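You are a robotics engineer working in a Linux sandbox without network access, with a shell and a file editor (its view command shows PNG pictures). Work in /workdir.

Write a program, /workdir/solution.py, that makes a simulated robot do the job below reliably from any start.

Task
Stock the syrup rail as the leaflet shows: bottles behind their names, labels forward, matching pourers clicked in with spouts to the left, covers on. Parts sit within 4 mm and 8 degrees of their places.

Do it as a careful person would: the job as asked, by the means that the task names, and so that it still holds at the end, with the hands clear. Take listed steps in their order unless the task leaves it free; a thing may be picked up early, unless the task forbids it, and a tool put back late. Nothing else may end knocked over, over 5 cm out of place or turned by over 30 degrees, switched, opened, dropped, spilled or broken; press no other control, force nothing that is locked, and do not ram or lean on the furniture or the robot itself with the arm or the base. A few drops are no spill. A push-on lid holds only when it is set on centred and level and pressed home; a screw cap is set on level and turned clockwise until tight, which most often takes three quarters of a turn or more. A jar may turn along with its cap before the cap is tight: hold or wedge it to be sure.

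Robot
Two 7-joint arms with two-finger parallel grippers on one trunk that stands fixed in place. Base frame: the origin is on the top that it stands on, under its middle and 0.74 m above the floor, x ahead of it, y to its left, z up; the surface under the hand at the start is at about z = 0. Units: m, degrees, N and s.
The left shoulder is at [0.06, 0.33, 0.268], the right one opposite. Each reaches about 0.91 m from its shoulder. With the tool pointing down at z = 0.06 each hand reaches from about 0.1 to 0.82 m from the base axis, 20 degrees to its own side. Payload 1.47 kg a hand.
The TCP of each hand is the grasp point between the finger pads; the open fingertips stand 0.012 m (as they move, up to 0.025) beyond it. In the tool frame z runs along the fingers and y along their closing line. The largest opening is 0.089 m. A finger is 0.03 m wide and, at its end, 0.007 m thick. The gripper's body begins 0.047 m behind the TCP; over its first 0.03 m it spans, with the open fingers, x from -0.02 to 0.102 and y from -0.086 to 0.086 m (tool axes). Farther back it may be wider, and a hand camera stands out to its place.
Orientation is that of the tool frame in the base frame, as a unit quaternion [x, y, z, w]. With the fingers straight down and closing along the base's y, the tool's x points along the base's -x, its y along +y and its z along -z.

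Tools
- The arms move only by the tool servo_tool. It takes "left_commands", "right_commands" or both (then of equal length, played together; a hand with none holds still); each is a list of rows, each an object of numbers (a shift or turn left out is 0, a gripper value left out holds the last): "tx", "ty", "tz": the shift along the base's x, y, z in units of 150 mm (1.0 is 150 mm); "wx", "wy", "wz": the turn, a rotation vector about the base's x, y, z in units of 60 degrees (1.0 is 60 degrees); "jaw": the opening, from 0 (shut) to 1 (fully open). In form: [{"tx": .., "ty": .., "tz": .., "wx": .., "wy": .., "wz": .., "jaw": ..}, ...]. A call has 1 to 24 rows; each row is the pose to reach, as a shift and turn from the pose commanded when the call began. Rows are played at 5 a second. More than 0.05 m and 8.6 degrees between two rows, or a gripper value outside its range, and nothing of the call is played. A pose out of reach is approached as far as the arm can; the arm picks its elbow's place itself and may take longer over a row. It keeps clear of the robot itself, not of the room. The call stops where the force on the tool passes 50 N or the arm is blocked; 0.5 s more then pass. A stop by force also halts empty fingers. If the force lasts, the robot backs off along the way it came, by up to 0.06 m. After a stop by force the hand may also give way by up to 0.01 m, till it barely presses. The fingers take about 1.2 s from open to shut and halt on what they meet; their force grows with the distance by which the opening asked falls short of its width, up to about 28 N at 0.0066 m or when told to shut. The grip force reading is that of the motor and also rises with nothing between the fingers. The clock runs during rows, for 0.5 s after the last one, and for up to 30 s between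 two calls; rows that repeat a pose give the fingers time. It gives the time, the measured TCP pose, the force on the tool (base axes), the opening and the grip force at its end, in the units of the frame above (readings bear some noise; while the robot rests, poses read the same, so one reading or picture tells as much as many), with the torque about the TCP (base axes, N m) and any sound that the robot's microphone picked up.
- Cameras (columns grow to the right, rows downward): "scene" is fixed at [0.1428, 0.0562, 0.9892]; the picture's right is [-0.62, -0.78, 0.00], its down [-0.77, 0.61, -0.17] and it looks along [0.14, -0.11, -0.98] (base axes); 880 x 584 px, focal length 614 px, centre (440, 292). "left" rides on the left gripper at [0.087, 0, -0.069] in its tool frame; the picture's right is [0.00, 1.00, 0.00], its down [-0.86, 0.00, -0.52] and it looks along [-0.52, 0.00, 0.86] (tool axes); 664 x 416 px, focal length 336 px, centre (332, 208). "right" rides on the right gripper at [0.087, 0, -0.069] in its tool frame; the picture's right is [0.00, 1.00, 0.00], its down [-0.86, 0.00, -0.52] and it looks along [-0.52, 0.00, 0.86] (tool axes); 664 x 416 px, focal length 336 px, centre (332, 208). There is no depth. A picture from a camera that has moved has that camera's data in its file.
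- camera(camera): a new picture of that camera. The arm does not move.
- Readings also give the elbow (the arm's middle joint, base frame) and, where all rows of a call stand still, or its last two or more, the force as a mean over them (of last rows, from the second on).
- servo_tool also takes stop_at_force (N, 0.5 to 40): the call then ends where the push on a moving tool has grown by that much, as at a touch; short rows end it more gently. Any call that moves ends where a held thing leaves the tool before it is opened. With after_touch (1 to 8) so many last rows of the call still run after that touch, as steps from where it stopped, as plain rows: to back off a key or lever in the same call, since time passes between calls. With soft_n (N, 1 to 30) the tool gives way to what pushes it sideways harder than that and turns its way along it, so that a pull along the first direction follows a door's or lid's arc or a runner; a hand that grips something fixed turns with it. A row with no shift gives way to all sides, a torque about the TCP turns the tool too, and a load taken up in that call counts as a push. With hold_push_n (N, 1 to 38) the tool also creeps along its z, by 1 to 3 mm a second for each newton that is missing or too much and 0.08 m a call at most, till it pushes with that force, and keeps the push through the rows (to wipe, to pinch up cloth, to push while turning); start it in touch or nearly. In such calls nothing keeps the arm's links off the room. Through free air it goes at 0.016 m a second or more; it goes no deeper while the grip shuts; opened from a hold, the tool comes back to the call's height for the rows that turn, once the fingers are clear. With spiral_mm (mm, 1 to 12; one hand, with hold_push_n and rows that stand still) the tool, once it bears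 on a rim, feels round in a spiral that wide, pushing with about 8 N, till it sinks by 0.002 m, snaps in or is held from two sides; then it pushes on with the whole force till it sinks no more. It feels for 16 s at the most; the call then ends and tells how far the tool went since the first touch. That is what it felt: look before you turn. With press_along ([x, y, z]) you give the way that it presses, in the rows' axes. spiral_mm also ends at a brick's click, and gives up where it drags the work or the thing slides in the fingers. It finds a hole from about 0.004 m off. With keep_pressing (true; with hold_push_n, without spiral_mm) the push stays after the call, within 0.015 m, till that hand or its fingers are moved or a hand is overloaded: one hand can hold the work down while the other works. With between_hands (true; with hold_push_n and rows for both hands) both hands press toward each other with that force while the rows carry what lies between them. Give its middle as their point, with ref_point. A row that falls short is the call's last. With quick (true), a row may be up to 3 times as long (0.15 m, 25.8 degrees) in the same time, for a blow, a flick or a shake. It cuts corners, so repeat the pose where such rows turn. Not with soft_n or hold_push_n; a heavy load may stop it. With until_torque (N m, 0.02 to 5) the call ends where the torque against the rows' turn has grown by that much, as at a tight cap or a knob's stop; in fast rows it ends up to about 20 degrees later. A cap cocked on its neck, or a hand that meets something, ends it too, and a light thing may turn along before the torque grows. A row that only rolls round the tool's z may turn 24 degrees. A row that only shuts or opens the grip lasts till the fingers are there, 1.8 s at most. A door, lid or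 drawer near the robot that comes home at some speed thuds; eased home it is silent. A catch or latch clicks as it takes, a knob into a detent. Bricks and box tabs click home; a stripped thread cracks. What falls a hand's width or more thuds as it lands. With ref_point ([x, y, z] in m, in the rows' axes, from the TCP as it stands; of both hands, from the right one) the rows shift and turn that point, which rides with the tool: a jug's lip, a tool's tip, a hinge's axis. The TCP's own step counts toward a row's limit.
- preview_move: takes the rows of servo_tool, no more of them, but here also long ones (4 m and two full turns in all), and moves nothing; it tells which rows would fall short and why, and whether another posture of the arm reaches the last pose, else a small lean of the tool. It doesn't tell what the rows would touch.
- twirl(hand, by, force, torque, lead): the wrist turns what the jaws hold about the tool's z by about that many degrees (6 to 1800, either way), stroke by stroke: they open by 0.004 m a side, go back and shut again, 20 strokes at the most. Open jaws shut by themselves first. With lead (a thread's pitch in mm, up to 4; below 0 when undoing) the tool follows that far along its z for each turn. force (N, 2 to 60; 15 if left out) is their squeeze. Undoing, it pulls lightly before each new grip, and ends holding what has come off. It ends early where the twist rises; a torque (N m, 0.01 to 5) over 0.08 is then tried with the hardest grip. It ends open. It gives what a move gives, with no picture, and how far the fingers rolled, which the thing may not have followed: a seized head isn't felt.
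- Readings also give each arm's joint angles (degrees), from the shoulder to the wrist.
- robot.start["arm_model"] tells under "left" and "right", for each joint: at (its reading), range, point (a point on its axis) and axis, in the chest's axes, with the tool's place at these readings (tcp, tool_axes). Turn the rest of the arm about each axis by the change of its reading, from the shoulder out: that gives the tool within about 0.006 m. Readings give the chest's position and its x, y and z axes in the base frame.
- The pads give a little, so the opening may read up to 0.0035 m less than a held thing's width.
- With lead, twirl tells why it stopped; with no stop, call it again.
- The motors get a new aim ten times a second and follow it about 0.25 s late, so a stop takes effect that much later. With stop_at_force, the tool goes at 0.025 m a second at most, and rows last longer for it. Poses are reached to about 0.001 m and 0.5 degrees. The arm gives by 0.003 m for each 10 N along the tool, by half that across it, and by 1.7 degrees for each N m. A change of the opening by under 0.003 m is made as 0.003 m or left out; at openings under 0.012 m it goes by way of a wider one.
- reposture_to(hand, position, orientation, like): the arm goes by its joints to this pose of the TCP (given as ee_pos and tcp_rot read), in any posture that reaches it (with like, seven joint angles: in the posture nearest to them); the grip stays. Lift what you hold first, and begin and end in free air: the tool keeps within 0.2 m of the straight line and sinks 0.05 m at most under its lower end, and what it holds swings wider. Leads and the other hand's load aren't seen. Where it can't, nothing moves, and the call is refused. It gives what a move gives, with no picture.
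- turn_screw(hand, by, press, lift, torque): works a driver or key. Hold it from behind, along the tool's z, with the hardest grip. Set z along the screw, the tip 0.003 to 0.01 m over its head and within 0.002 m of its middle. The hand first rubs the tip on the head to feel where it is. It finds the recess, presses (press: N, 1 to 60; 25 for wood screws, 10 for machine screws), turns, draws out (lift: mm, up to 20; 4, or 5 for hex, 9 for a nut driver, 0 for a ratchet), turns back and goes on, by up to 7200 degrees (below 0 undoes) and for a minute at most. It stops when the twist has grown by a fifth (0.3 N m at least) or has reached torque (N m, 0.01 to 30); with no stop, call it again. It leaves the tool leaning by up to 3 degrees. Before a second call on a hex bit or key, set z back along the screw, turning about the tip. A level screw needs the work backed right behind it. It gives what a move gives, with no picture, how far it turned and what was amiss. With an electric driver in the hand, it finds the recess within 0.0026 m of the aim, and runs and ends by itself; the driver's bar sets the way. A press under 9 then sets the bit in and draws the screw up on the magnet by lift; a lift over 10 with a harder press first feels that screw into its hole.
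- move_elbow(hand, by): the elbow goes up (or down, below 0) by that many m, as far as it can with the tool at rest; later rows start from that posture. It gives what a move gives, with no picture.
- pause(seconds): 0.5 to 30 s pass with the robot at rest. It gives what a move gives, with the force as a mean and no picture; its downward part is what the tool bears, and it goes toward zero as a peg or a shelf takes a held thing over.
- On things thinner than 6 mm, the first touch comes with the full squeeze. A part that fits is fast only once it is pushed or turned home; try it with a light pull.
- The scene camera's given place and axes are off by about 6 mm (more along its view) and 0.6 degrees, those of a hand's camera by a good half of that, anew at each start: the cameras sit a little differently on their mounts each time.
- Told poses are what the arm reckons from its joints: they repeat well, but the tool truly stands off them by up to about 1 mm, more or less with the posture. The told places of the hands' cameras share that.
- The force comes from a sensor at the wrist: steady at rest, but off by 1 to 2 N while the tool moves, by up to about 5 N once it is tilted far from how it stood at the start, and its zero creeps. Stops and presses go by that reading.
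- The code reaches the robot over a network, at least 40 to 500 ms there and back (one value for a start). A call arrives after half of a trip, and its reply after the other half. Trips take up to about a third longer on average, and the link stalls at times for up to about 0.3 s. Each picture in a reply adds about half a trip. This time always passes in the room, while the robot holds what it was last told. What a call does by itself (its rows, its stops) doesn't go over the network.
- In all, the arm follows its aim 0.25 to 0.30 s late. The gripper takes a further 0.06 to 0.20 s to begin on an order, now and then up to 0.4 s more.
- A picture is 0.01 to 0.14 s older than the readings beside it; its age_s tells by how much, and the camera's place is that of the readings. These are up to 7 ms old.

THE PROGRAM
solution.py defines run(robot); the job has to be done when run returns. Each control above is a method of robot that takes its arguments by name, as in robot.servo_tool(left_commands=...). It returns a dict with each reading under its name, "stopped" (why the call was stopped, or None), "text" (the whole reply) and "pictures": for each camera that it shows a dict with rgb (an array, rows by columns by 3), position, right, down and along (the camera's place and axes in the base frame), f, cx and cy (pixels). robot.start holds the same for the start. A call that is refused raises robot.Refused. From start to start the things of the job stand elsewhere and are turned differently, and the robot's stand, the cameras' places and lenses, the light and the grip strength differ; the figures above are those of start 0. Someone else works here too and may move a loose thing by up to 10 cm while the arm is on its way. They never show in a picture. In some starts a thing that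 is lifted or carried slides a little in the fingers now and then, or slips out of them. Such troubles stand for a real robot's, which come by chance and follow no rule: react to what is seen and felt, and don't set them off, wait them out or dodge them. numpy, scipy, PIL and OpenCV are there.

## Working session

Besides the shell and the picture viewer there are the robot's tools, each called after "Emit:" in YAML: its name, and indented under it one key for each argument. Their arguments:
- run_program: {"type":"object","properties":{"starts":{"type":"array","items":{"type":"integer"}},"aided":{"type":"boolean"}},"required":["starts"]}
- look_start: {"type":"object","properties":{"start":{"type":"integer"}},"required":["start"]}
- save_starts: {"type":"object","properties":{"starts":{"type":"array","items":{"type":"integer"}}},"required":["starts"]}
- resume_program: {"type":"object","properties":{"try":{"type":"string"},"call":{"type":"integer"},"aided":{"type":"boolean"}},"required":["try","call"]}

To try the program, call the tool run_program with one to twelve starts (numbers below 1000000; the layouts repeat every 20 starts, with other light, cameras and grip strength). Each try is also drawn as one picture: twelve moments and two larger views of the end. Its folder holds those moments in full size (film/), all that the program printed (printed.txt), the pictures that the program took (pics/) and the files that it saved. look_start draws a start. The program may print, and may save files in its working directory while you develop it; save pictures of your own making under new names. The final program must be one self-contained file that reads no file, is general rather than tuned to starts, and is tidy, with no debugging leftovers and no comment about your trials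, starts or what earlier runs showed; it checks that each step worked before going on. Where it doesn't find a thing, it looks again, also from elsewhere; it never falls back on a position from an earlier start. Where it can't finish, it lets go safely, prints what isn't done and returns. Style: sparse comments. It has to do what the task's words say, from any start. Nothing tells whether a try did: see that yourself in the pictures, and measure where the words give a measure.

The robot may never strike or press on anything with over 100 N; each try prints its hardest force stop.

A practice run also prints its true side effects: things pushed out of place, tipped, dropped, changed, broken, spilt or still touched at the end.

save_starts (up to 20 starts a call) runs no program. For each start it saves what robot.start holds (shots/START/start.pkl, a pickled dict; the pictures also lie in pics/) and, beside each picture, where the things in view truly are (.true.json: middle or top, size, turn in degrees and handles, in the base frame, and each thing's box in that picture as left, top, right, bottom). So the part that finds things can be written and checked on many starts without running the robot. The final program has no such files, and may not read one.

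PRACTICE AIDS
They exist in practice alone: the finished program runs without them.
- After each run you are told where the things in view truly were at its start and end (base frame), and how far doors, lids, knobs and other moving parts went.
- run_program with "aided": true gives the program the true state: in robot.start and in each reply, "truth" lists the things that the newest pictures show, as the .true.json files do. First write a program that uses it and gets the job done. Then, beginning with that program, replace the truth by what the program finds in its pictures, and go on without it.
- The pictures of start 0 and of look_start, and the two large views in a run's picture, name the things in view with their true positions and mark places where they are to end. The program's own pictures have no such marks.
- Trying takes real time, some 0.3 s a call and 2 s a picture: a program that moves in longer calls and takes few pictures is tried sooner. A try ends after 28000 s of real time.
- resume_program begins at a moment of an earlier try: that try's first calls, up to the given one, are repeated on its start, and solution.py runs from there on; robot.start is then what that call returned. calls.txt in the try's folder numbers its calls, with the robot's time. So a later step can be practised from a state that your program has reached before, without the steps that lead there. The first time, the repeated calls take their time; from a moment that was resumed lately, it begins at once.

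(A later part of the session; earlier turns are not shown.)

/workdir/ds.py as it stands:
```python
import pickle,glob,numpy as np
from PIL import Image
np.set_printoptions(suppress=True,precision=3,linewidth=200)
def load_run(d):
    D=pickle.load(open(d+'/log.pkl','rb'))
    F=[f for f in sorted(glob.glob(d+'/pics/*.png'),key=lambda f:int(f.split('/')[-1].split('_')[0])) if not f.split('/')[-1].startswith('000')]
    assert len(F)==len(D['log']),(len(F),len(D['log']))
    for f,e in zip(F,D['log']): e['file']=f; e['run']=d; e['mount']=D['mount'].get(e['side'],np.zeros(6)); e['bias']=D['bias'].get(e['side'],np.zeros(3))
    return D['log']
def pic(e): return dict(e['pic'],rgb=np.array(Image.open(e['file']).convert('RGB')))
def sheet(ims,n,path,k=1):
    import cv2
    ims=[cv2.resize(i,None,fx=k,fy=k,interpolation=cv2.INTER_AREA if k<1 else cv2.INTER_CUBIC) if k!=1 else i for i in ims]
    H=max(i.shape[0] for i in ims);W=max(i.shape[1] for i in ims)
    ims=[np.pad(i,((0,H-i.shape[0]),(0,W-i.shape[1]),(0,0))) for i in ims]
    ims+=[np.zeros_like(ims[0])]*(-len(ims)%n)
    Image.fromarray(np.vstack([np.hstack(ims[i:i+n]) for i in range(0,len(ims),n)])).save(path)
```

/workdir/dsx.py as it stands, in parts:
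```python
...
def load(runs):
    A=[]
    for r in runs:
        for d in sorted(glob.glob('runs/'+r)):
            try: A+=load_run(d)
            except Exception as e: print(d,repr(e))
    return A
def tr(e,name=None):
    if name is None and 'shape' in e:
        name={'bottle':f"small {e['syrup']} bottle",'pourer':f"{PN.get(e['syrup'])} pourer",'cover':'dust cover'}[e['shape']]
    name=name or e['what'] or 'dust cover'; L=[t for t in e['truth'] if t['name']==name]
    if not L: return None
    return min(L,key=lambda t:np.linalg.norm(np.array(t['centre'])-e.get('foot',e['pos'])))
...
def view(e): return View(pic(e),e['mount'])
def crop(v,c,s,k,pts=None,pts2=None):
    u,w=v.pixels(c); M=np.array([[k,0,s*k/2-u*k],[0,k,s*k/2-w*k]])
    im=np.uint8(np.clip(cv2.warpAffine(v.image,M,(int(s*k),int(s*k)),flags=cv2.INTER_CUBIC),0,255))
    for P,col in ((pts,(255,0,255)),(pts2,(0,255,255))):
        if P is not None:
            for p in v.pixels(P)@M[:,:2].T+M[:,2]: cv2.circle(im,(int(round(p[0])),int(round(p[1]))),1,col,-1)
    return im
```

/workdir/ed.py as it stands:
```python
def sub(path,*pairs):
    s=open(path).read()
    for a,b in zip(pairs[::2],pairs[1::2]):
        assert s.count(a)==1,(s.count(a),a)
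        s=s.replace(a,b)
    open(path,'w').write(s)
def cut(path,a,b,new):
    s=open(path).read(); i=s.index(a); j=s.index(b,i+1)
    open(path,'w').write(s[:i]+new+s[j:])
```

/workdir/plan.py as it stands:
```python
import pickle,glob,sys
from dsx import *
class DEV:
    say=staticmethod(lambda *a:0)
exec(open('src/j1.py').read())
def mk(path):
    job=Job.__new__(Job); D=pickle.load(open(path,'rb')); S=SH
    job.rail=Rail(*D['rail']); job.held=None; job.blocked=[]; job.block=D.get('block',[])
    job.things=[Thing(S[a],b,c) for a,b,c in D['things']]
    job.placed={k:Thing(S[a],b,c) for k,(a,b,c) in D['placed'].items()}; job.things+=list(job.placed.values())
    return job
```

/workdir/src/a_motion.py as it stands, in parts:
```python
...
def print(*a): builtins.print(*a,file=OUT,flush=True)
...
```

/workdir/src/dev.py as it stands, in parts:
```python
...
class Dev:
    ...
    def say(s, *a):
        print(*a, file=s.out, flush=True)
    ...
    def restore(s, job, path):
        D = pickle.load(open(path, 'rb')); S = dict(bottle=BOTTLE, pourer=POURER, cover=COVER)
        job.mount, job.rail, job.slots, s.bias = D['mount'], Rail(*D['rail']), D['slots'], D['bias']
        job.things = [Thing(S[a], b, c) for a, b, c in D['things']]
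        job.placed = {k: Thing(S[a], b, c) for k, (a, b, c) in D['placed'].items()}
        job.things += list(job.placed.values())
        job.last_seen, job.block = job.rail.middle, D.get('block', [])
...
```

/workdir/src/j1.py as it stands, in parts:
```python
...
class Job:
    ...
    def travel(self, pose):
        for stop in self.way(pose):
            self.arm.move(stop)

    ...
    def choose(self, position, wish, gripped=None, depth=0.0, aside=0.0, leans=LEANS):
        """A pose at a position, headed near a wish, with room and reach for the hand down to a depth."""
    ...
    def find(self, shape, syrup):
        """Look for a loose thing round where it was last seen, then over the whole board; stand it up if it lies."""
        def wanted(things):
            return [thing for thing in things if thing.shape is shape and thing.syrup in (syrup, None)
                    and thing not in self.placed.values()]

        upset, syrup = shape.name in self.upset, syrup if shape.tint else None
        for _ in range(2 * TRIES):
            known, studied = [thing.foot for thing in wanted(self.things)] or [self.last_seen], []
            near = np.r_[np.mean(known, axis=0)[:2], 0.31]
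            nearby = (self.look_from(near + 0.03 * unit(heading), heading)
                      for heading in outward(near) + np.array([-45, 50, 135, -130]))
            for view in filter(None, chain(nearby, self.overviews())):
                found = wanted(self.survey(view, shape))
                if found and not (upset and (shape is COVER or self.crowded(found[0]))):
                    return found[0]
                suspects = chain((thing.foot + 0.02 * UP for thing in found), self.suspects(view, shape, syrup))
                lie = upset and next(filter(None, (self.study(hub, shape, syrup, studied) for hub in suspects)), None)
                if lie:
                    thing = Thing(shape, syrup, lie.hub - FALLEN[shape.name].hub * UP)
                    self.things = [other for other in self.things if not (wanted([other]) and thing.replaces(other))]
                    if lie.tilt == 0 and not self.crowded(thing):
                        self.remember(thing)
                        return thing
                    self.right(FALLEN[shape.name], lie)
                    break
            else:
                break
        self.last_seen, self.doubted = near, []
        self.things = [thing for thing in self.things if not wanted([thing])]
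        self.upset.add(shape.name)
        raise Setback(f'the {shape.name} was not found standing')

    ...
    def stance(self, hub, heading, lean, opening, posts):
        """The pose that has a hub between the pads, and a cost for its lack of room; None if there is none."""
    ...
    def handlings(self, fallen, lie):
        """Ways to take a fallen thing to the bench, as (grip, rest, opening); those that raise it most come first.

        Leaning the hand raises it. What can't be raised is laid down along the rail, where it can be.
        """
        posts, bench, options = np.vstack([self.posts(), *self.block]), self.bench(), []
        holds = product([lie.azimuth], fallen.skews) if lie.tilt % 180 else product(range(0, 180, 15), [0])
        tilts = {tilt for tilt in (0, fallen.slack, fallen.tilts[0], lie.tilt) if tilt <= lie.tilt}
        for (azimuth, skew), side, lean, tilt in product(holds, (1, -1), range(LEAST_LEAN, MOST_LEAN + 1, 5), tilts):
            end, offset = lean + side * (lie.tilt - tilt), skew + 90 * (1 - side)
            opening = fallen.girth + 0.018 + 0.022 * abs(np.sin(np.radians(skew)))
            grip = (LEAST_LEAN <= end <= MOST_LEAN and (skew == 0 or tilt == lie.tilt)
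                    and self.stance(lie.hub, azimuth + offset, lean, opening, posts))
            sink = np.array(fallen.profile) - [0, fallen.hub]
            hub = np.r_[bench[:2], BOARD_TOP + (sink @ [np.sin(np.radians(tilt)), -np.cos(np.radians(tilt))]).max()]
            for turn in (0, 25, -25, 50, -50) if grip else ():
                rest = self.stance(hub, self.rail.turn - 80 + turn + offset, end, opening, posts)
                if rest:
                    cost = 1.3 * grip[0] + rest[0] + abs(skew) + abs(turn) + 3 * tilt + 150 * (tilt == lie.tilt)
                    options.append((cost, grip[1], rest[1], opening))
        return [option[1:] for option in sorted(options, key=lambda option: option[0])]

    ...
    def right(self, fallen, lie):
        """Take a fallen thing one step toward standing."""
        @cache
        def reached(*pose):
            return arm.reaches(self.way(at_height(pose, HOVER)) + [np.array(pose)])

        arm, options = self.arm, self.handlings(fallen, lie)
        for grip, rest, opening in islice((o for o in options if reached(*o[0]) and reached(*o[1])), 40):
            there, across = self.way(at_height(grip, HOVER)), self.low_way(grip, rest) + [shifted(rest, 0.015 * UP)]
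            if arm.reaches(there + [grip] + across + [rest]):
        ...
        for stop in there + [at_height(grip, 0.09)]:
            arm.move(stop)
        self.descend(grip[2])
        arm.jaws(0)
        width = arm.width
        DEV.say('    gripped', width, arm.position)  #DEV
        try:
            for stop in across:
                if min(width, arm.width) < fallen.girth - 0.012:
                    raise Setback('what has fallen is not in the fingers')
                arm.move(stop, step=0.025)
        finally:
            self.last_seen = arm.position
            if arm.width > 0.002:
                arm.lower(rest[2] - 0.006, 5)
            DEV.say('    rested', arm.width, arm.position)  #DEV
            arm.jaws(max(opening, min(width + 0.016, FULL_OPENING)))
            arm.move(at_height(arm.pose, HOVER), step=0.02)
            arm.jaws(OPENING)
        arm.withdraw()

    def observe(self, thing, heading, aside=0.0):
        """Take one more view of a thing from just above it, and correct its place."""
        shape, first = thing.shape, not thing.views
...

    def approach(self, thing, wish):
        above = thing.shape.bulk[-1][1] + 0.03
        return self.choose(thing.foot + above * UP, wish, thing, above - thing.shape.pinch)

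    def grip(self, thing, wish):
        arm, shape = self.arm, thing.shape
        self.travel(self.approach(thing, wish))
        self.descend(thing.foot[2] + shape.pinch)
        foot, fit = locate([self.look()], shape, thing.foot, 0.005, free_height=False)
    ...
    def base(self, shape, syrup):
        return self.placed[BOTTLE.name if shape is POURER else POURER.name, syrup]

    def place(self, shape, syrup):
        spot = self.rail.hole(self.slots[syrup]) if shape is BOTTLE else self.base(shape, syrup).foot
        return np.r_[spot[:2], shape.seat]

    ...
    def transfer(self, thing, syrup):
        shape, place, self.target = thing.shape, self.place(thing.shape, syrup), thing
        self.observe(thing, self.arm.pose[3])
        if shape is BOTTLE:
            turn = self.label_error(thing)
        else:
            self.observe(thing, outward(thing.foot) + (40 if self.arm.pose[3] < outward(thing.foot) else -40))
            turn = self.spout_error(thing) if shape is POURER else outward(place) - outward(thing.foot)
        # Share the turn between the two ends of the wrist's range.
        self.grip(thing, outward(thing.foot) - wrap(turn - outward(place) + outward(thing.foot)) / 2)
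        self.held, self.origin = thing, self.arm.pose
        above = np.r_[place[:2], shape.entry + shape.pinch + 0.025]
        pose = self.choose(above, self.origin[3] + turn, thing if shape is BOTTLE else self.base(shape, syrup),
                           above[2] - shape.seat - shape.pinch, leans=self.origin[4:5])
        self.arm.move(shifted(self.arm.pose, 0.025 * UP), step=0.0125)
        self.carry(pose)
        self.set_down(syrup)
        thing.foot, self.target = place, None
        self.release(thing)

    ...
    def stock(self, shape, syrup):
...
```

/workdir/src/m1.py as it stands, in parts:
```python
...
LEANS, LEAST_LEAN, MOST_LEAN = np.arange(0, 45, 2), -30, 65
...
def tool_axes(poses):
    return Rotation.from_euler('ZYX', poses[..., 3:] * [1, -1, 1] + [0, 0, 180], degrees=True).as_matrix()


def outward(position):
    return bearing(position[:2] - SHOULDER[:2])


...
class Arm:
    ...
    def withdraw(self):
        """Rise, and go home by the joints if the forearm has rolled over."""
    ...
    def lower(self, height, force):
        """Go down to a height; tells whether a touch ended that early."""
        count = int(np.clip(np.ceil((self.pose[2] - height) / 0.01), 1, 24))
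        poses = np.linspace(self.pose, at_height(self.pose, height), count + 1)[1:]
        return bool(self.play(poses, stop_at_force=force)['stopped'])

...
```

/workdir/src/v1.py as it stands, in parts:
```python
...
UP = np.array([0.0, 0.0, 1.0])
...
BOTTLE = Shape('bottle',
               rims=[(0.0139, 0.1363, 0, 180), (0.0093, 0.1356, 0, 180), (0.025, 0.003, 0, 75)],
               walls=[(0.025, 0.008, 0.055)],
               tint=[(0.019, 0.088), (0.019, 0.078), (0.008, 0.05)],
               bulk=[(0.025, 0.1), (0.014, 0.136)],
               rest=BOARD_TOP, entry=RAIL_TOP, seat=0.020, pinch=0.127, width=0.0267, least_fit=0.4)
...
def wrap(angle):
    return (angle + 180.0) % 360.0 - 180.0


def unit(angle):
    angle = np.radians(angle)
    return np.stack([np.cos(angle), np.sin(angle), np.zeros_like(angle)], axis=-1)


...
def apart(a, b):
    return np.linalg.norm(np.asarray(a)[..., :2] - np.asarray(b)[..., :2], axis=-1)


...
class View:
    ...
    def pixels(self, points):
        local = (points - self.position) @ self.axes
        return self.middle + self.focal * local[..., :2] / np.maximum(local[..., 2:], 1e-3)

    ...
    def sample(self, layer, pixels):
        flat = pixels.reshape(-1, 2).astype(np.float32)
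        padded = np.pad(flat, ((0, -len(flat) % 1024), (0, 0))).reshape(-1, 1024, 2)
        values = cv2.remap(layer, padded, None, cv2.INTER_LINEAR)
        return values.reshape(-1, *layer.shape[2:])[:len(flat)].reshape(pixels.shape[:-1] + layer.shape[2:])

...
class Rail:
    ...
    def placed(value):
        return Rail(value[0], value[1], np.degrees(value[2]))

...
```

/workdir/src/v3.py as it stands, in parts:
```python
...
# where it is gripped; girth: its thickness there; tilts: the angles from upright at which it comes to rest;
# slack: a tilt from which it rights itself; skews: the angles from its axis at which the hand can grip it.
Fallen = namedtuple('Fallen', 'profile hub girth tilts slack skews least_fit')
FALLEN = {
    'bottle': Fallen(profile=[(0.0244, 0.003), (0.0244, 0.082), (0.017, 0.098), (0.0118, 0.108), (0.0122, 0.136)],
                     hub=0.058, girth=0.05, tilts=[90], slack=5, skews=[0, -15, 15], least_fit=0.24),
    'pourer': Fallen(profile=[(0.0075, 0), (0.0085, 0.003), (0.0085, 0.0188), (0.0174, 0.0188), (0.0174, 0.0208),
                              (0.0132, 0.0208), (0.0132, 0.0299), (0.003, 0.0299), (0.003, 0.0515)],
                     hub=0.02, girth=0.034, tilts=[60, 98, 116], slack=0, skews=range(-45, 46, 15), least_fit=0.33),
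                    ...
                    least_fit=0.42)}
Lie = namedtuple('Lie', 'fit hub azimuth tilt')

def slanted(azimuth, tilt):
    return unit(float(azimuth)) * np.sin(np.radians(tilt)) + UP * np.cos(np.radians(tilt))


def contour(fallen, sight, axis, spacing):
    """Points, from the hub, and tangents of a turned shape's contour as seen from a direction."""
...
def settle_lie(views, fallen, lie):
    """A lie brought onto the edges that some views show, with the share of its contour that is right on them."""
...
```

Emit:
run_program:
  starts: [320,321,322,323,324,325]
  aided: true

```text
start 320: the program ran to its end; ended at 696 s after 425 calls; force stops 0; side effects: none; picture: runs/035_start320/film.png
truly, at the start (base frame, m): small honey bottle middle [0.253, -0.097, 0.08], turned -50.0 degrees; dust cover middle [0.31, -0.315, 0.039], turned -90.0 degrees; small grenadine bottle middle [0.261, -0.18, 0.08], turned -115.0 degrees; dust cover middle [0.322, -0.251, 0.039], turned -90.0 degrees; small mint bottle middle [0.261, 0.07, 0.08], turned -75.0 degrees; dust cover middle [0.369, -0.332, 0.039], turned -142.0 degrees; small violet bottle middle [0.251, -0.013, 0.08], turned -140.0 degrees; dust cover middle [0.392, -0.251, 0.039], turned -90.0 degrees; yellow pourer middle [0.374, 0.18, 0.051], turned -20.0 degrees; red pourer middle [0.316, 0.18, 0.051], turned 110.0 degrees; green pourer middle [0.432, 0.18, 0.051], turned -150.0 degrees; purple pourer middle [0.258, 0.18, 0.051], turned 40.0 degrees; pourer block middle [0.345, 0.18, 0.023], turned -90.0 degrees; syrup rail middle [0.4, -0.055, 0.037], turned -90.0 degrees; black prep board middle [0.355, -0.055, 0.006], turned -90.0 degrees; syrup leaflet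 middle [0.625, -0.055, 0.133], turned -90.0 degrees
truly, at the end (base frame, m): purple pourer middle [0.258, 0.18, 0.051], turned 40.0 degrees; pourer block middle [0.345, 0.18, 0.023], turned -90.0 degrees

start 321: the program ran to its end; ended at 907 s after 566 calls; force stops 0; side effects: syrup pourer grenadine on the floor; picture: runs/035_start321/film.png
truly, at the start (base frame, m): small honey bottle middle [0.253, -0.097, 0.08], turned -50.0 degrees; dust cover middle [0.303, -0.321, 0.039], turned -123.0 degrees; small grenadine bottle middle [0.261, -0.18, 0.08], turned -115.0 degrees; dust cover middle [0.322, -0.251, 0.039], turned -90.0 degrees; small mint bottle middle [0.261, 0.07, 0.08], turned -75.0 degrees; dust cover middle [0.38, -0.315, 0.039], turned -90.0 degrees; small violet bottle middle [0.251, -0.013, 0.08], turned -140.0 degrees; dust cover middle [0.392, -0.251, 0.039], turned -90.0 degrees; yellow pourer middle [0.374, 0.18, 0.051], turned -20.0 degrees; red pourer middle [0.316, 0.18, 0.051], turned 110.0 degrees; green pourer middle [0.432, 0.18, 0.051], turned -150.0 degrees; purple pourer middle [0.258, 0.18, 0.051], turned 40.0 degrees; pourer block middle [0.345, 0.18, 0.023], turned -90.0 degrees; syrup rail middle [0.4, -0.055, 0.037], turned -90.0 degrees; black prep board middle [0.355, -0.055, 0.006], turned -90.0 degrees; syrup leaflet middle [0.625, -0.055, 0.133], turned -90.0 degrees
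truly, at the end (base frame, m): small honey bottle middle [0.401, 0.05, 0.088], turned -91.0 degrees; dust cover middle [0.303, -0.321, 0.039], turned -123.0 degrees; small grenadine bottle middle [0.401, -0.02, 0.088], turned -91.0 degrees; dust cover middle [0.322, -0.251, 0.039], turned -90.0 degrees; small mint bottle middle [0.4, -0.09, 0.088], turned -91.0 degrees; dust cover middle [0.38, -0.315, 0.039], turned -90.0 degrees; small violet bottle middle [0.401, -0.161, 0.088], turned -88.0 degrees; dust cover middle [0.392, -0.251, 0.039], turned -90.0 degrees; yellow pourer middle [0.401, 0.05, 0.173], turned -90.0 degrees; green pourer middle [0.432, 0.18, 0.051], turned -150.0 degrees; purple pourer middle [0.258, 0.18, 0.051], turned 40.0 degrees; pourer block middle [0.345, 0.18, 0.023], turned -90.0 degrees

start 322: the program ran to its end; ended at 1021 s after 731 calls; force stops 0; side effects: none; picture: runs/035_start322/film.png
truly, at the start (base frame, m): small honey bottle middle [0.217, -0.158, 0.08], turned -123.0 degrees; dust cover middle [0.259, -0.381, 0.039], turned -52.0 degrees; small grenadine bottle middle [0.224, -0.234, 0.08], turned -99.0 degrees; dust cover middle [0.272, -0.301, 0.039], turned -90.0 degrees; small mint bottle middle [0.231, 0.023, 0.08], turned 43.0 degrees; dust cover middle [0.322, -0.382, 0.039], turned -57.0 degrees; small violet bottle middle [0.201, -0.063, 0.08], turned -140.0 degrees; dust cover middle [0.342, -0.301, 0.039], turned -90.0 degrees; yellow pourer middle [0.324, 0.13, 0.051], turned -20.0 degrees; red pourer middle [0.266, 0.13, 0.051], turned 110.0 degrees; green pourer middle [0.382, 0.13, 0.051], turned -150.0 degrees; purple pourer middle [0.208, 0.13, 0.051], turned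 40.0 degrees; syrup leaflet middle [0.575, -0.105, 0.133], turned -90.0 degrees; syrup rail middle [0.35, -0.105, 0.037], turned -90.0 degrees; black prep board middle [0.305, -0.105, 0.006], turned -90.0 degrees; pourer block middle [0.295, 0.13, 0.023], turned -90.0 degrees
truly, at the end (base frame, m): small honey bottle middle [0.35, 0.001, 0.088], turned -91.0 degrees; dust cover middle [0.259, -0.381, 0.039], turned -52.0 degrees; small grenadine bottle middle [0.349, -0.07, 0.088], turned -90.0 degrees; dust cover middle [0.272, -0.301, 0.039], turned -90.0 degrees; small mint bottle middle [0.351, -0.14, 0.088], turned -91.0 degrees; dust cover middle [0.322, -0.382, 0.039], turned -57.0 degrees; small violet bottle middle [0.349, -0.211, 0.088], turned -89.0 degrees; dust cover middle [0.342, -0.301, 0.039], turned -90.0 degrees; yellow pourer middle [0.35, 0.001, 0.173], turned -90.0 degrees; red pourer middle [0.349, -0.07, 0.173], turned -91.0 degrees; green pourer middle [0.351, -0.14, 0.173], turned -90.0 degrees; purple pourer middle [0.3, -0.144, 0.027], turned -6.0 degrees; pourer block middle [0.295, 0.13, 0.023], turned -90.0 degrees

start 323: the program ran to its end; ended at 1653 s after 1173 calls; force stops 0; side effects: none; picture: runs/035_start323/film.png
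truly, at the start (base frame, m): small honey bottle middle [0.203, -0.147, 0.08], turned -50.0 degrees; dust cover middle [0.26, -0.365, 0.039], turned -90.0 degrees; small grenadine bottle middle [0.194, -0.232, 0.08], turned -139.0 degrees; dust cover middle [0.272, -0.301, 0.039], turned -90.0 degrees; small mint bottle middle [0.2, 0.04, 0.08], turned 14.0 degrees; dust cover middle [0.33, -0.365, 0.039], turned -90.0 degrees; small violet bottle middle [0.201, -0.063, 0.08], turned -140.0 degrees; dust cover middle [0.327, -0.293, 0.039], turned 36.0 degrees; yellow pourer middle [0.324, 0.13, 0.051], turned -20.0 degrees; red pourer middle [0.266, 0.13, 0.051], turned 110.0 degrees; green pourer middle [0.382, 0.13, 0.051], turned -150.0 degrees; purple pourer middle [0.208, 0.13, 0.051], turned 40.0 degrees; pourer block middle [0.295, 0.13, 0.023], turned -90.0 degrees; syrup rail middle [0.35, -0.105, 0.037], turned -90.0 degrees; black prep board middle [0.305, -0.105, 0.006], turned -90.0 degrees; syrup leaflet middle [0.575, -0.105, 0.133], turned -90.0 degrees
truly, at the end (base frame, m): small honey bottle middle [0.35, 0.0, 0.088], turned -91.0 degrees; dust cover middle [0.349, -0.071, 0.186], turned -70.0 degrees; small grenadine bottle middle [0.349, -0.071, 0.088], turned -90.0 degrees; dust cover middle [0.351, -0.14, 0.186], turned -11.0 degrees; small mint bottle middle [0.351, -0.141, 0.088], turned -89.0 degrees; dust cover middle [0.35, 0.0, 0.186], turned -70.0 degrees; small violet bottle middle [0.351, -0.21, 0.088], turned -88.0 degrees; dust cover middle [0.35, -0.21, 0.186], turned -168.0 degrees; yellow pourer middle [0.35, 0.0, 0.173], turned -87.0 degrees; red pourer middle [0.349, -0.071, 0.173], turned -91.0 degrees; green pourer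 middle [0.351, -0.141, 0.173], turned -90.0 degrees; purple pourer middle [0.351, -0.21, 0.173], turned -90.0 degrees; pourer block middle [0.295, 0.13, 0.023], turned -90.0 degrees

start 324: the program ran to its end; ended at 2605 s after 1659 calls; force stops 0; side effects: none; picture: runs/035_start324/film.png
truly, at the start (base frame, m): small honey bottle middle [0.253, -0.147, 0.08], turned -50.0 degrees; dust cover middle [0.31, -0.365, 0.039], turned -90.0 degrees; small grenadine bottle middle [0.261, -0.23, 0.08], turned -115.0 degrees; dust cover middle [0.322, -0.301, 0.039], turned -90.0 degrees; small mint bottle middle [0.261, 0.02, 0.08], turned -75.0 degrees; dust cover middle [0.38, -0.365, 0.039], turned -90.0 degrees; small violet bottle middle [0.251, -0.063, 0.08], turned -140.0 degrees; dust cover middle [0.392, -0.301, 0.039], turned -90.0 degrees; yellow pourer middle [0.374, 0.13, 0.051], turned -20.0 degrees; red pourer middle [0.316, 0.13, 0.051], turned 110.0 degrees; green pourer middle [0.432, 0.13, 0.051], turned -150.0 degrees; purple pourer middle [0.258, 0.13, 0.051], turned 40.0 degrees; pourer block middle [0.345, 0.13, 0.023], turned -90.0 degrees; syrup rail middle [0.4, -0.105, 0.037], turned -90.0 degrees; black prep board middle [0.355, -0.105, 0.006], turned -90.0 degrees; syrup leaflet middle [0.625, -0.105, 0.133], turned -90.0 degrees
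truly, at the end (base frame, m): small honey bottle middle [0.4, 0.0, 0.088], turned -89.0 degrees; dust cover middle [0.27, -0.065, 0.039], turned 147.0 degrees; small grenadine bottle middle [0.401, -0.071, 0.088], turned -92.0 degrees; dust cover middle [0.401, -0.14, 0.186], turned 155.0 degrees; small mint bottle middle [0.401, -0.14, 0.088], turned -92.0 degrees; dust cover middle [0.4, -0.071, 0.186], turned -80.0 degrees; small violet bottle middle [0.402, -0.211, 0.088], turned -89.0 degrees; dust cover middle [0.4, -0.001, 0.186], turned -49.0 degrees; yellow pourer middle [0.4, 0.0, 0.173], turned -90.0 degrees; red pourer middle [0.401, -0.071, 0.173], turned -91.0 degrees; green pourer middle [0.401, -0.14, 0.173], turned -90.0 degrees; purple pourer middle [0.401, -0.211, 0.173], turned -90.0 degrees; pourer block middle [0.345, 0.13, 0.023], turned -90.0 degrees

start 325: the program ran to its end; ended at 1061 s after 729 calls; force stops 0; side effects: none; picture: runs/035_start325/film.png
truly, at the start (base frame, m): small honey bottle middle [0.203, -0.147, 0.08], turned -50.0 degrees; dust cover middle [0.26, -0.365, 0.039], turned -90.0 degrees; small grenadine bottle middle [0.211, -0.23, 0.08], turned -115.0 degrees; dust cover middle [0.285, -0.304, 0.039], turned 164.0 degrees; small mint bottle middle [0.211, 0.02, 0.08], turned -75.0 degrees; dust cover middle [0.33, -0.365, 0.039], turned -90.0 degrees; small violet bottle middle [0.201, -0.063, 0.08], turned -140.0 degrees; dust cover middle [0.356, -0.305, 0.039], turned 120.0 degrees; yellow pourer middle [0.324, 0.13, 0.051], turned -20.0 degrees; red pourer middle [0.266, 0.13, 0.051], turned 110.0 degrees; green pourer middle [0.382, 0.13, 0.051], turned -150.0 degrees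; purple pourer middle [0.208, 0.13, 0.051], turned 40.0 degrees; pourer block middle [0.295, 0.13, 0.023], turned -90.0 degrees; syrup rail middle [0.35, -0.105, 0.037], turned -90.0 degrees; syrup leaflet middle [0.575, -0.105, 0.133], turned -90.0 degrees; black prep board middle [0.305, -0.105, 0.006], turned -90.0 degrees
truly, at the end (base frame, m): small honey bottle middle [0.35, -0.001, 0.088], turned -90.0 degrees; dust cover middle [0.26, -0.365, 0.039], turned -90.0 degrees; small grenadine bottle middle [0.351, -0.071, 0.088], turned -89.0 degrees; dust cover middle [0.285, -0.304, 0.039], turned 164.0 degrees; small mint bottle middle [0.35, -0.141, 0.088], turned -90.0 degrees; dust cover middle [0.33, -0.365, 0.039], turned -90.0 degrees; small violet bottle middle [0.35, -0.211, 0.088], turned -92.0 degrees; dust cover middle [0.356, -0.305, 0.039], turned 120.0 degrees; yellow pourer middle [0.35, -0.001, 0.173], turned -90.0 degrees; red pourer middle [0.351, -0.071, 0.173], turned -90.0 degrees; green pourer middle [0.35, -0.141, 0.173], turned -90.0 degrees; purple pourer middle [0.3, -0.154, 0.022], turned -61.0 degrees; pourer block middle [0.295, 0.13, 0.023], turned -90.0 degrees
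```

```bash
cd /workdir && cat > fl2.py <<'E'
import sys,re,glob
for d in sorted(sum([glob.glob('runs/'+a) for a in sys.argv[1:]],[])):
    o=[];cur='';last=''
    for l in open(d+'/log.txt'):
        if l.startswith('=='):
            c=l.split()[1][0]+l.split()[2][0]
            if c!=cur and c[0]!='b': o.append('\n   '+c)
            cur=c
        if cur[:1]=='b': continue
        n=len(o)
        if l.startswith('DROPPED'): o.append('D'+l.split()[2]+'@'+l.split()[-1])
        if 'SHOT' in l and last.startswith('D') and cur[0]=='p': o.append(re.sub(r'[\[\] ]','',l[l.find('['):].strip()))
        m=re.match(r'\s+lie #\d+ c(\d+) fit (\S+) \[(.*?)\] az (\S+) tilt (\S+)(?: true (\d+) err \[(.*?)\])?',l)
        if m:
            e=max(abs(float(x)) for x in m[7].split()) if m[7] else -1
            o.append(f"L{m[2]}:{float(m[5]):.0f}/{m[6]}"+(f'e{e:.0f}' if e>3 or e<0 else '') if e<40 else '.')
        if l.startswith('    views'): o.append('v')
        m=re.match(r'\s+right \[(.*?)\] \[(.*?)\] (\S+) (\d) (\d)',l)
        if m:
            a,b=[[float(x) for x in m[k].split()] for k in (1,2)]; o.append(f'R({a[4]:.0f}>{b[4]:.0f})')
        if 'SETBACK' in l: o.append('['+('OUT' if 'left the tool' in l else l[8:l.find('width')].strip()[4:40])+']')
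        if 'FAILED' in l or 'Error' in l: o.append('FAILED')
        if len(o)>n: last=o[-1]
    s=' '.join(o); s=re.sub(r'((?:\S+ )*?\[[^\]]*\] )\1+',r'\1x ',s)
    print(d[5:],'\n'.join(x[:330] for x in s.split('\n')))
E
python3 fl2.py '035*'
```

```text
035_start320 
   ph D-0.052@167 (0.323,0.004,0.036,54.0,60) L0.65:60/60 R(20>20) L0.68:60/60 R(-25>35) 
   pg D-0.098@298 (0.352,0.041,0.022,-35.0,113) L0.63:116/113 [hand has no room or reach for what h] L0.61:116/113 [hand has no room or reach for what h] L0.59:116/113 [hand has no room or reach for what h] x L0.58:116/113 [hand has no room or reach for what h] L0.61:116/113 [hand has no room or reach for what h] L0.59:116/113 [
035_start321 
   ph D-0.059@195 (0.298,0.076,0.027,61.0,99) L0.60:98/99 R(15>-23) L0.69:60/60 R(-25>35) 
   pg D-0.026@328 (-0.234,-0.125,-0.716,-19.0,60) [pourer was not found standing] x FAILED
035_start322 
   ph D-0.073@169 (0.258,-0.034,0.027,-58.0,101) L0.55:98/101 R(-15>23) L0.74:60/60 R(-25>35) 
   pg D-0.087@304 (0.236,0.018,0.036,-13.0,60) L0.50:60/60 R(30>-30) 
   pm D-0.041@441 (0.242,-0.086,0.022,-82.0,116) L0.71:116/116 R(-25>31) L0.67:60/61 R(-25>35) 
   pv D-0.065@605 (0.3,-0.144,0.027,-6.0,101) L0.63:98/101 [hand has no room or reach for what h] L0.53:98/101 [hand has no room or reach for what h] L0.58:98/101 [hand has no room or reach for what h] L0.57:98/101 [hand has no room or reach for what h] L0.58:98/101 [hand has no room or reach for what h] L0.59:98/101 [hand has n
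035_start323 
   ph D-0.099@179 (0.285,-0.024,0.036,-17.0,60) L0.61:60/60 R(-5>-5) L0.68:60/60 R(-25>35) [pourer is not where it was expected] L0.52:60/60 R(30>-30) L0.96:0/0 
   pg D-0.058@363 (0.249,-0.076,0.036,-98.0,60) L0.64:60/60 R(-25>35) 
   pm D-0.03@473 (0.135,-0.187,0.018,3.0,133) L0.48:116/133e4 R(5>61) L0.67:60/60 R(-25>35) 
   pv D-0.089@614 (0.278,-0.136,0.022,-101.0,116) L0.62:116/116 R(-10>-10) L0.39:116/116 R(-25>31) L0.69:60/60 R(-25>35) 
   ch D-0.082@783 L0.80:0/0 
   cg L0.89:0/0 D-0.08@851 L0.82:0/0 
   cm L0.58:91/91 R(-30>61) L0.89:0/0 D-0.074@946 L0.81:0/0 
   cv L0.62:91/91 R(-15>-15) L0.67:91/91 R(-30>61) L0.88:0/0 D-0.048@1077 . . . L0.57:91/91 R(-30>61) L0.87:0/0
035_start324 
   ph D-0.053@195 (0.325,-0.089,0.022,91.0,116) L0.47:116/116 R(-15>-15) L0.49:116/116 R(-25>31) L0.67:60/61 R(-25>35) 
   pg D-0.045@361 (0.321,-0.046,0.036,56.0,60) L0.52:60/60 R(-25>35) 
   pm D-0.081@491 (0.264,-0.157,0.022,17.0,116) L0.48:116/116 R(-25>31) L0.65:60/60 R(-25>35) 
   pv D-0.062@625 (0.343,-0.133,0.028,35.0,98) L0.51:98/98 R(-15>-15) L0.54:98/98 R(-15>23) L0.71:60/61 R(-25>35) 
   ch D-0.02@825 L0.81:0/0 
   cg L0.88:0/0 D-0.086@902 L0.82:0/0 
   cm L0.55:91/91 R(-15>-15) L0.52:91/91 R(55>-26) L0.80:180/180 R(-30>59) L0.52:91/91 R(55>-26) L0.80:180/180 R(-30>59) L0.52:91/91 R(55>-26) L0.78:180/180 R(-30>59) L0.52:91/91 R(55>-26) L0.57:91/91 R(-30>61) L0.86:0/0 
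   cv . . . L0.79:0/0 D-0.081@1301 . . . . . L0.49:91/91 R(-30>61) L0.87:0/0 [hand has no room or reach] L0.88:0/0 [hand has no room or reach] x L0.87:0/0 [hand has no room or reach] L0.88:0/0 [hand has no room or reach] x L0.88:0/0 [hand has no room or reach] FAILED
035_start325 
   ph D-0.1@172 (0.293,0.058,0.027,-19.0,99) L0.70:98/99e3 R(10>10) L0.60:98/99 R(-15>23) L0.69:60/61 R(-25>35) 
   pg D-0.092@349 (0.255,-0.012,0.022,-78.0,116) L0.59:116/116 R(-10>46) L0.69:60/61 R(-25>35) 
   pm D-0.023@490 (0.203,-0.185,0.036,-102.0,60) L0.53:60/60 R(30>-30) 
   pv D-0.083@603 (0.3,-0.154,0.022,-61.0,116) L0.48:116/116 [hand has no room or reach for what h] x L0.51:116/116 [hand has no room or reach for what h] L0.47:116/116 [hand has no room or reach for what h] x L0.48:116/116 [hand has no room or reach for what h] L0.53:116/116 [hand has no room or reach for what h] L0.50:116/116 
```

```bash
cd /workdir && python3 - <<'E'
from ed import *
sub('src/j1.py',
"""    def approach(self, thing, wish):
        above = thing.shape.bulk[-1][1] + 0.03
        return self.choose(thing.foot + above * UP, wish, thing, above - thing.shape.pinch)

    def grip(self, thing, wish):
        arm, shape = self.arm, thing.shape
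        self.travel(self.approach(thing, wish))
""","""    def approach(self, thing, wish, least_lean=0):
        above = thing.shape.bulk[-1][1] + 0.03
        return self.choose(thing.foot + above * UP, wish, thing, above - thing.shape.pinch, leans=LEANS[LEANS >= least_lean])

    def grip(self, thing, wish, least_lean=0):
        arm, shape = self.arm, thing.shape
        self.travel(self.approach(thing, wish, least_lean))
""",
"""        # Share the turn between the two ends of the wrist's range.
        self.grip(thing, outward(thing.foot) - wrap(turn - outward(place) + outward(thing.foot)) / 2)
        self.held, self.origin = thing, self.arm.pose
        above = np.r_[place[:2], shape.entry + shape.pinch + 0.025]
        pose = self.choose(above, self.origin[3] + turn, thing if shape is BOTTLE else self.base(shape, syrup),
                           above[2] - shape.seat - shape.pinch, leans=self.origin[4:5])
""","""        above, depth = np.r_[place[:2], shape.entry + shape.pinch + 0.025], shape.entry + 0.025 - shape.seat
        under = thing if shape is BOTTLE else self.base(shape, syrup)
        # Share the turn between the two ends of the wrist's range, and lean as far as the place needs.
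        self.grip(thing, outward(thing.foot) - wrap(turn - outward(place) + outward(thing.foot)) / 2,
                  self.choose(above, outward(place), under, depth)[4])
        self.held, self.origin = thing, self.arm.pose
        pose = self.choose(above, self.origin[3] + turn, under, depth, leans=self.origin[4:5])
""")
E
cat > t.py <<'E'
from dsx import *
A=load(['035_start324'])
E=[e for e in A if e['tag']=='lie' and e['shape']=='cover' and e['lie'][3]==91 and e['lie'][0]>.45]
P=list(zip(E[::2],E[1::2])); ims=[]; f=FALLEN['cover']
for a,b in P[1:7:1]:
    l=Lie(*a['lie']); vs=[view(a),view(b)]; c=np.array(tr(b)['centre'])+b['bias']
    r=[settle_lie(vs,f,Lie(0,c,l.azimuth+d,91)) for d in (0,180)]
    print(round(l.fit,2),round(l.azimuth),((l.hub-c)*1e3).round(1),[(round(x.fit,2),((x.hub-c)*1e3).round(1)) for x in r],a['pose'].round(2),b['pose'].round(2))
for a,b in P[1:3]:
    l=Lie(*a['lie'])
    for e in (a,b):
        v=view(e); p,t=contour(f,v.position-l.hub,slanted(l.azimuth,l.tilt),.003); ims.append(crop(v,l.hub,150,2.5,None,l.hub+p))
sheet(ims,4,'v/a.png')
E
python3 t.py
```

```text
0.52 99 [-2.3  2.8  0.9] [(np.float64(0.27), array([-0.3,  0.6, -2.5])), (np.float64(0.47), array([-0.7,  0.1,  0.1]))] [   0.26   -0.06    0.11 -112.71    0.      0.  ] [   0.26   -0.06    0.11 -187.71    0.      0.  ]
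0.52 98 [-1.9  2.9  1.6] [(np.float64(0.29), array([-0.1,  0.6, -2.5])), (np.float64(0.5), array([ 0.4, -0. ,  0.4]))] [   0.26   -0.05    0.11 -112.72    0.      0.  ] [   0.26   -0.05    0.11 -187.72    0.      0.  ]
0.52 98 [-2.   2.4  1.3] [(np.float64(0.26), array([-0. ,  0.2, -1.7])), (np.float64(0.44), array([-0.2, -0.4,  0.3]))] [   0.26   -0.05    0.11 -112.49    0.      0.  ] [   0.26   -0.05    0.11 -187.49    0.      0.  ]
0.52 98 [-1.8  2.7  1.5] [(np.float64(0.26), array([-0.6,  0.9, -0.3])), (np.float64(0.51), array([ 0.3, -0.2,  0.4]))] [   0.26   -0.05    0.11 -112.26    0.      0.  ] [   0.26   -0.05    0.11 -187.26    0.      0.  ]
0.57 79 [ 0.1 -0.1  1.5] [(np.float64(0.58), array([ 0.1, -0.2,  1.6])), (np.float64(0.35), array([-1.3, -0.2, -2.5]))] [   0.24   -0.1     0.11 -117.12    0.      0.  ] [  0.24  -0.1    0.11 -42.12   0.     0.  ]
0.49 64 [-1.  -1.1  0.8] [(np.float64(0.49), array([-1. , -1.1,  0.8])), (np.float64(0.31), array([ 0.4, -0.3, -0.2]))] [  0.24  -0.34   0.11 -74.75  15.     0.  ] [ 0.26 -0.32  0.11 75.25  0.    0.  ]
```

View /workdir/v/a.png

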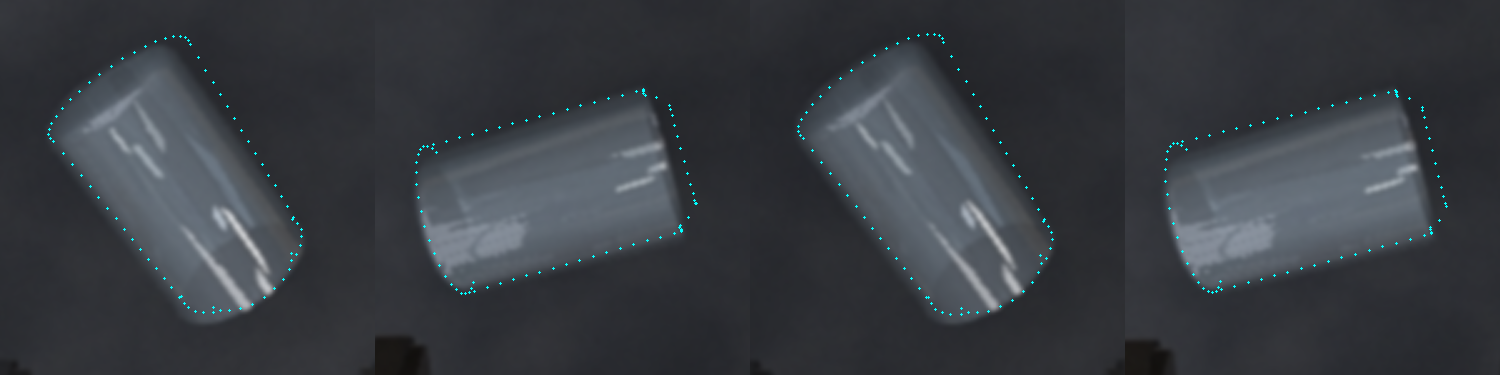

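```bash
cd /workdir && cat > t.py <<'E'
from dsx import *
import pickle
P,C=pickle.load(open('covp.pkl','rb'))
wrong={0,2,5,18,21,22,27,28,31,34,35,37,40,41}
D=[]
for k in [0,1,8,9,10,11,12,18,19]+list(range(20,43)):
    a,b=P[k]; D.append((k,a,b,a['lie'][2]+180*(k in wrong)))
A=load(['032*','035_start323','035_start324'])
E=[e for e in A if e['tag']=='lie' and e['shape']=='cover' and e['lie'][3]==91 and e['lie'][0]>.45]
for a,b in zip(E[::2],E[1::2]):
    if tr(b)['tilt']==91 and apart(tr(b)['centre'],a['lie'][1])<.01:
        flip=a['run'].endswith('324') and abs(a['lie'][2]-98)<3
        D.append((a['run'][-3:],a,b,a['lie'][2]+180*flip))
def cue(views,hub,axis):
    ring=np.radians(np.arange(0,360,20))[:,None]; side=np.cross(axis,UP)
    disc=np.vstack([r*(np.cos(ring)*side+np.sin(ring)*UP) for r in (.005,.01)])
    tot=0;w=0
    for v in views:
        med=lambda p:np.median(v.sample(v.image,v.pixels(p)).min(-1))
        back=med(hub-.017*UP+.05*unit(np.arange(0.,360,15)))
        ends=[abs(med(hub+s*.0245*axis+disc)-back) for s in (1,-1)]
        tot+=(ends[0]-ends[1])/(ends[0]+ends[1]+5)
    return tot/len(views)
o=[]
for k,a,b,az in D:
    o.append((k,round(float(cue([view(a),view(b)],np.array(a['lie'][1]),slanted(az,91))),2)))
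print(o)
E
python3 t.py
```

```text
[(0, 0.0), (1, 0.01), (8, 0.02), (9, 0.05), (10, 0.0), (11, 0.02), (12, 0.14), (18, 0.16), (19, 0.07), (20, -0.12), (21, 0.31), (22, 0.62), (23, -0.05), (24, -0.06), (25, -0.03), (26, 0.22), (27, 0.02), (28, 0.15), (29, -0.17), (30, 0.01), (31, 0.18), (32, -0.29), (33, -0.0), (34, 0.3), (35, 0.14), (36, 0.04), (37, 0.1), (38, -0.03), (39, -0.03), (40, 0.26), (41, 0.04), (42, -0.17), ('251', -0.08), ('251', -0.33), ('251', -0.07), ('251', -0.11), ('251', -0.3), ('252', -0.07), ('252', -0.14), ('252', -0.13), ('252', -0.18), ('253', -0.01), ('253', -0.15), ('253', -0.04), ('253', -0.04), ('254', -0.29), ('254', -0.02), ('255', 0.13), ('255', -0.07), ('255', -0.09), ('255', -0.06), ('255', -0.12), ('256', -0.08), ('256', -0.08), ('256', -0.19), ('256', -0.07), ('256', -0.21), ('256', -0.15), ('323', -0.08), ('323', -0.07), ('323', -0.19), ('323', -0.18), ('324', -0.08), ('324', 0.45), ('324', 0.42), ('324', 0.41), ('324', 0.42), ('324', -0.03), ('324', -0.35)]
```

```bash
cd /workdir && python3 - <<'E'
from ed import *
cut('src/v3.py','# slack: a tilt','Lie = namedtuple','''# slack: a tilt from which it rights itself; skews: the angles from its axis at which the hand can grip it;
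# crest: how far above the hub the pads take it end-on.
Fallen = namedtuple('Fallen', 'profile hub girth tilts slack skews crest least_fit')
SKEWS = [0, -15, 15, -30, 30, -45, 45, 75, 90, 105]
FALLEN = {
    'bottle': Fallen(profile=[(0.0244, 0.003), (0.0244, 0.082), (0.017, 0.098), (0.0118, 0.108), (0.0122, 0.136)],
                     hub=0.058, girth=0.05, tilts=[90], slack=5, skews=SKEWS[:3], crest=0, least_fit=0.24),
    'pourer': Fallen(profile=[(0.0075, 0), (0.0085, 0.003), (0.0085, 0.0188), (0.0174, 0.0188), (0.0174, 0.0208),
                              (0.0132, 0.0208), (0.0132, 0.0299), (0.003, 0.0299), (0.003, 0.0515)],
                     hub=0.02, girth=0.034, tilts=[60, 98, 116], slack=0, skews=SKEWS, crest=0.014, least_fit=0.33),
    'cover': Fallen(profile=[(0.017, 0), (0.0158, 0.0495), (0.011, 0.054)],
                    hub=0.027, girth=0.034, tilts=[91], slack=10, skews=SKEWS[:5] + SKEWS[7:], crest=0, least_fit=0.42)}
''')
sub('src/j1.py',
"""            opening = fallen.girth + 0.018 + 0.022 * abs(np.sin(np.radians(skew)))
""","""            opening = fallen.girth + 0.018 + (0 if fallen.crest and skew > 45 else 0.022 * abs(np.sin(np.radians(skew))))
            crest = fallen.crest * (skew > 45) * UP
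""",
"self.stance(lie.hub, azimuth + offset","self.stance(lie.hub + crest, azimuth + offset",
"self.stance(hub, self.rail.turn - 80","self.stance(hub + crest, self.rail.turn - 80",
"+ 150 * (tilt == lie.tilt)\n","+ 150 * (tilt == lie.tilt) + 1e4 * crest[2]\n",
"if min(width, arm.width) < fallen.girth - 0.012:","if arm.width < 0.001:",
"            if arm.width > 0.002:\n                arm.lower(rest[2]","            if arm.width > 0.001:\n                arm.lower(rest[2]",
"""        arm.withdraw()

    def observe""","""        arm.withdraw()
        return tool_axes(rest) @ tool_axes(grip).T @ slanted(lie.azimuth, lie.tilt)

    def observe""",
'"""Take a fallen thing one step toward standing."""','"""Take a fallen thing one step toward standing; gives the way its top then points."""',
"upset, syrup = shape.name in self.upset, syrup if shape.tint else None\n","upset, syrup, laid = shape.name in self.upset, syrup if shape.tint else None, np.zeros(3)\n",
"""                    self.right(FALLEN[shape.name], lie)
""","""                    # The two ends of a lying cover look alike, but those of one that stood upside down are known.
                    if slanted(lie.azimuth, lie.tilt) @ laid < -0.8:
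                        lie = lie._replace(azimuth=lie.azimuth + 180)
                    laid = self.right(FALLEN[shape.name], lie) * (lie.tilt == 180)
""")
E
cat > mkres.py <<'E'
import sys
run,shape,syrup=sys.argv[1:4]
open('src/x_r.py','w').write(f'''

def _run(robot):
    job = Job(robot)
    DEV.restore(job, '/workdir/runs/{run}/state_{shape}_{syrup}.pkl')
    shape = {shape.upper()}
    job.upset.add(shape.name); job.last_seen = job.arm.position
    job.things = [t for t in job.things if not (t.shape is shape and t.syrup in ('{syrup}', None) and t not in job.placed.values())]
    try:
        job.stock(shape, '{syrup}')
    except Setback as s:
        DEV.say('FAILED', s)
''')
E
cat > t.py <<'E'
from plan import *
for r,st,pat in (('035_start320','pourer_grenadine',0),('035_start322','pourer_violet',0),('035_start325','pourer_violet',0)):
    j=mk(f'runs/{r}/state_{st}.pkl'); e=[e for e in load([r]) if e['tag']=='lie'][-1]; l=Lie(*e['lie'])
    h=j.handlings(FALLEN['pourer'],l); print(r,((l.hub-j.rail.middle)*1e3).round(),round(l.azimuth),l.tilt,len(h),h[:1])
E
python3 t.py; grep -A3 DROPPED runs/035_start32[025]/log.txt | grep SHOT | sed -n '2p;6p;10p' | cut -c1-80
```

```text
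035_start320 [-53.  83. -33.] 69 116 14 [(array([   0.346,    0.027,    0.048, -186.491,  -15.   ,    0.   ]), array([  0.261,  -0.054,   0.048,  49.883, -15.   ,   0.   ]), 0.052000000000000005)]
035_start322 [-54. -53. -32.] 73 98 22 [(array([   0.295,   -0.158,    0.05 , -182.105,  -15.   ,    0.   ]), array([  0.211,  -0.064,   0.049,  50.206, -15.   ,   0.   ]), 0.052000000000000005)]
035_start325 [-54. -62. -32.] 74 116 33 [(array([   0.294,   -0.167,    0.05 , -180.836,  -15.   ,    0.   ]), array([  0.21 ,  -0.065,   0.048,  50.281, -15.   ,   0.   ]), 0.052000000000000005)]
runs/035_start320/log.txt-    SHOT 302 [([0.352, 0.041, 0.022], -35.0, 113)]
runs/035_start322/log.txt-    SHOT 608 [([0.3, -0.144, 0.027], -6.0, 101)]
runs/035_start325/log.txt-    SHOT 606 [([0.3, -0.154, 0.022], -61.0, 116)]
```

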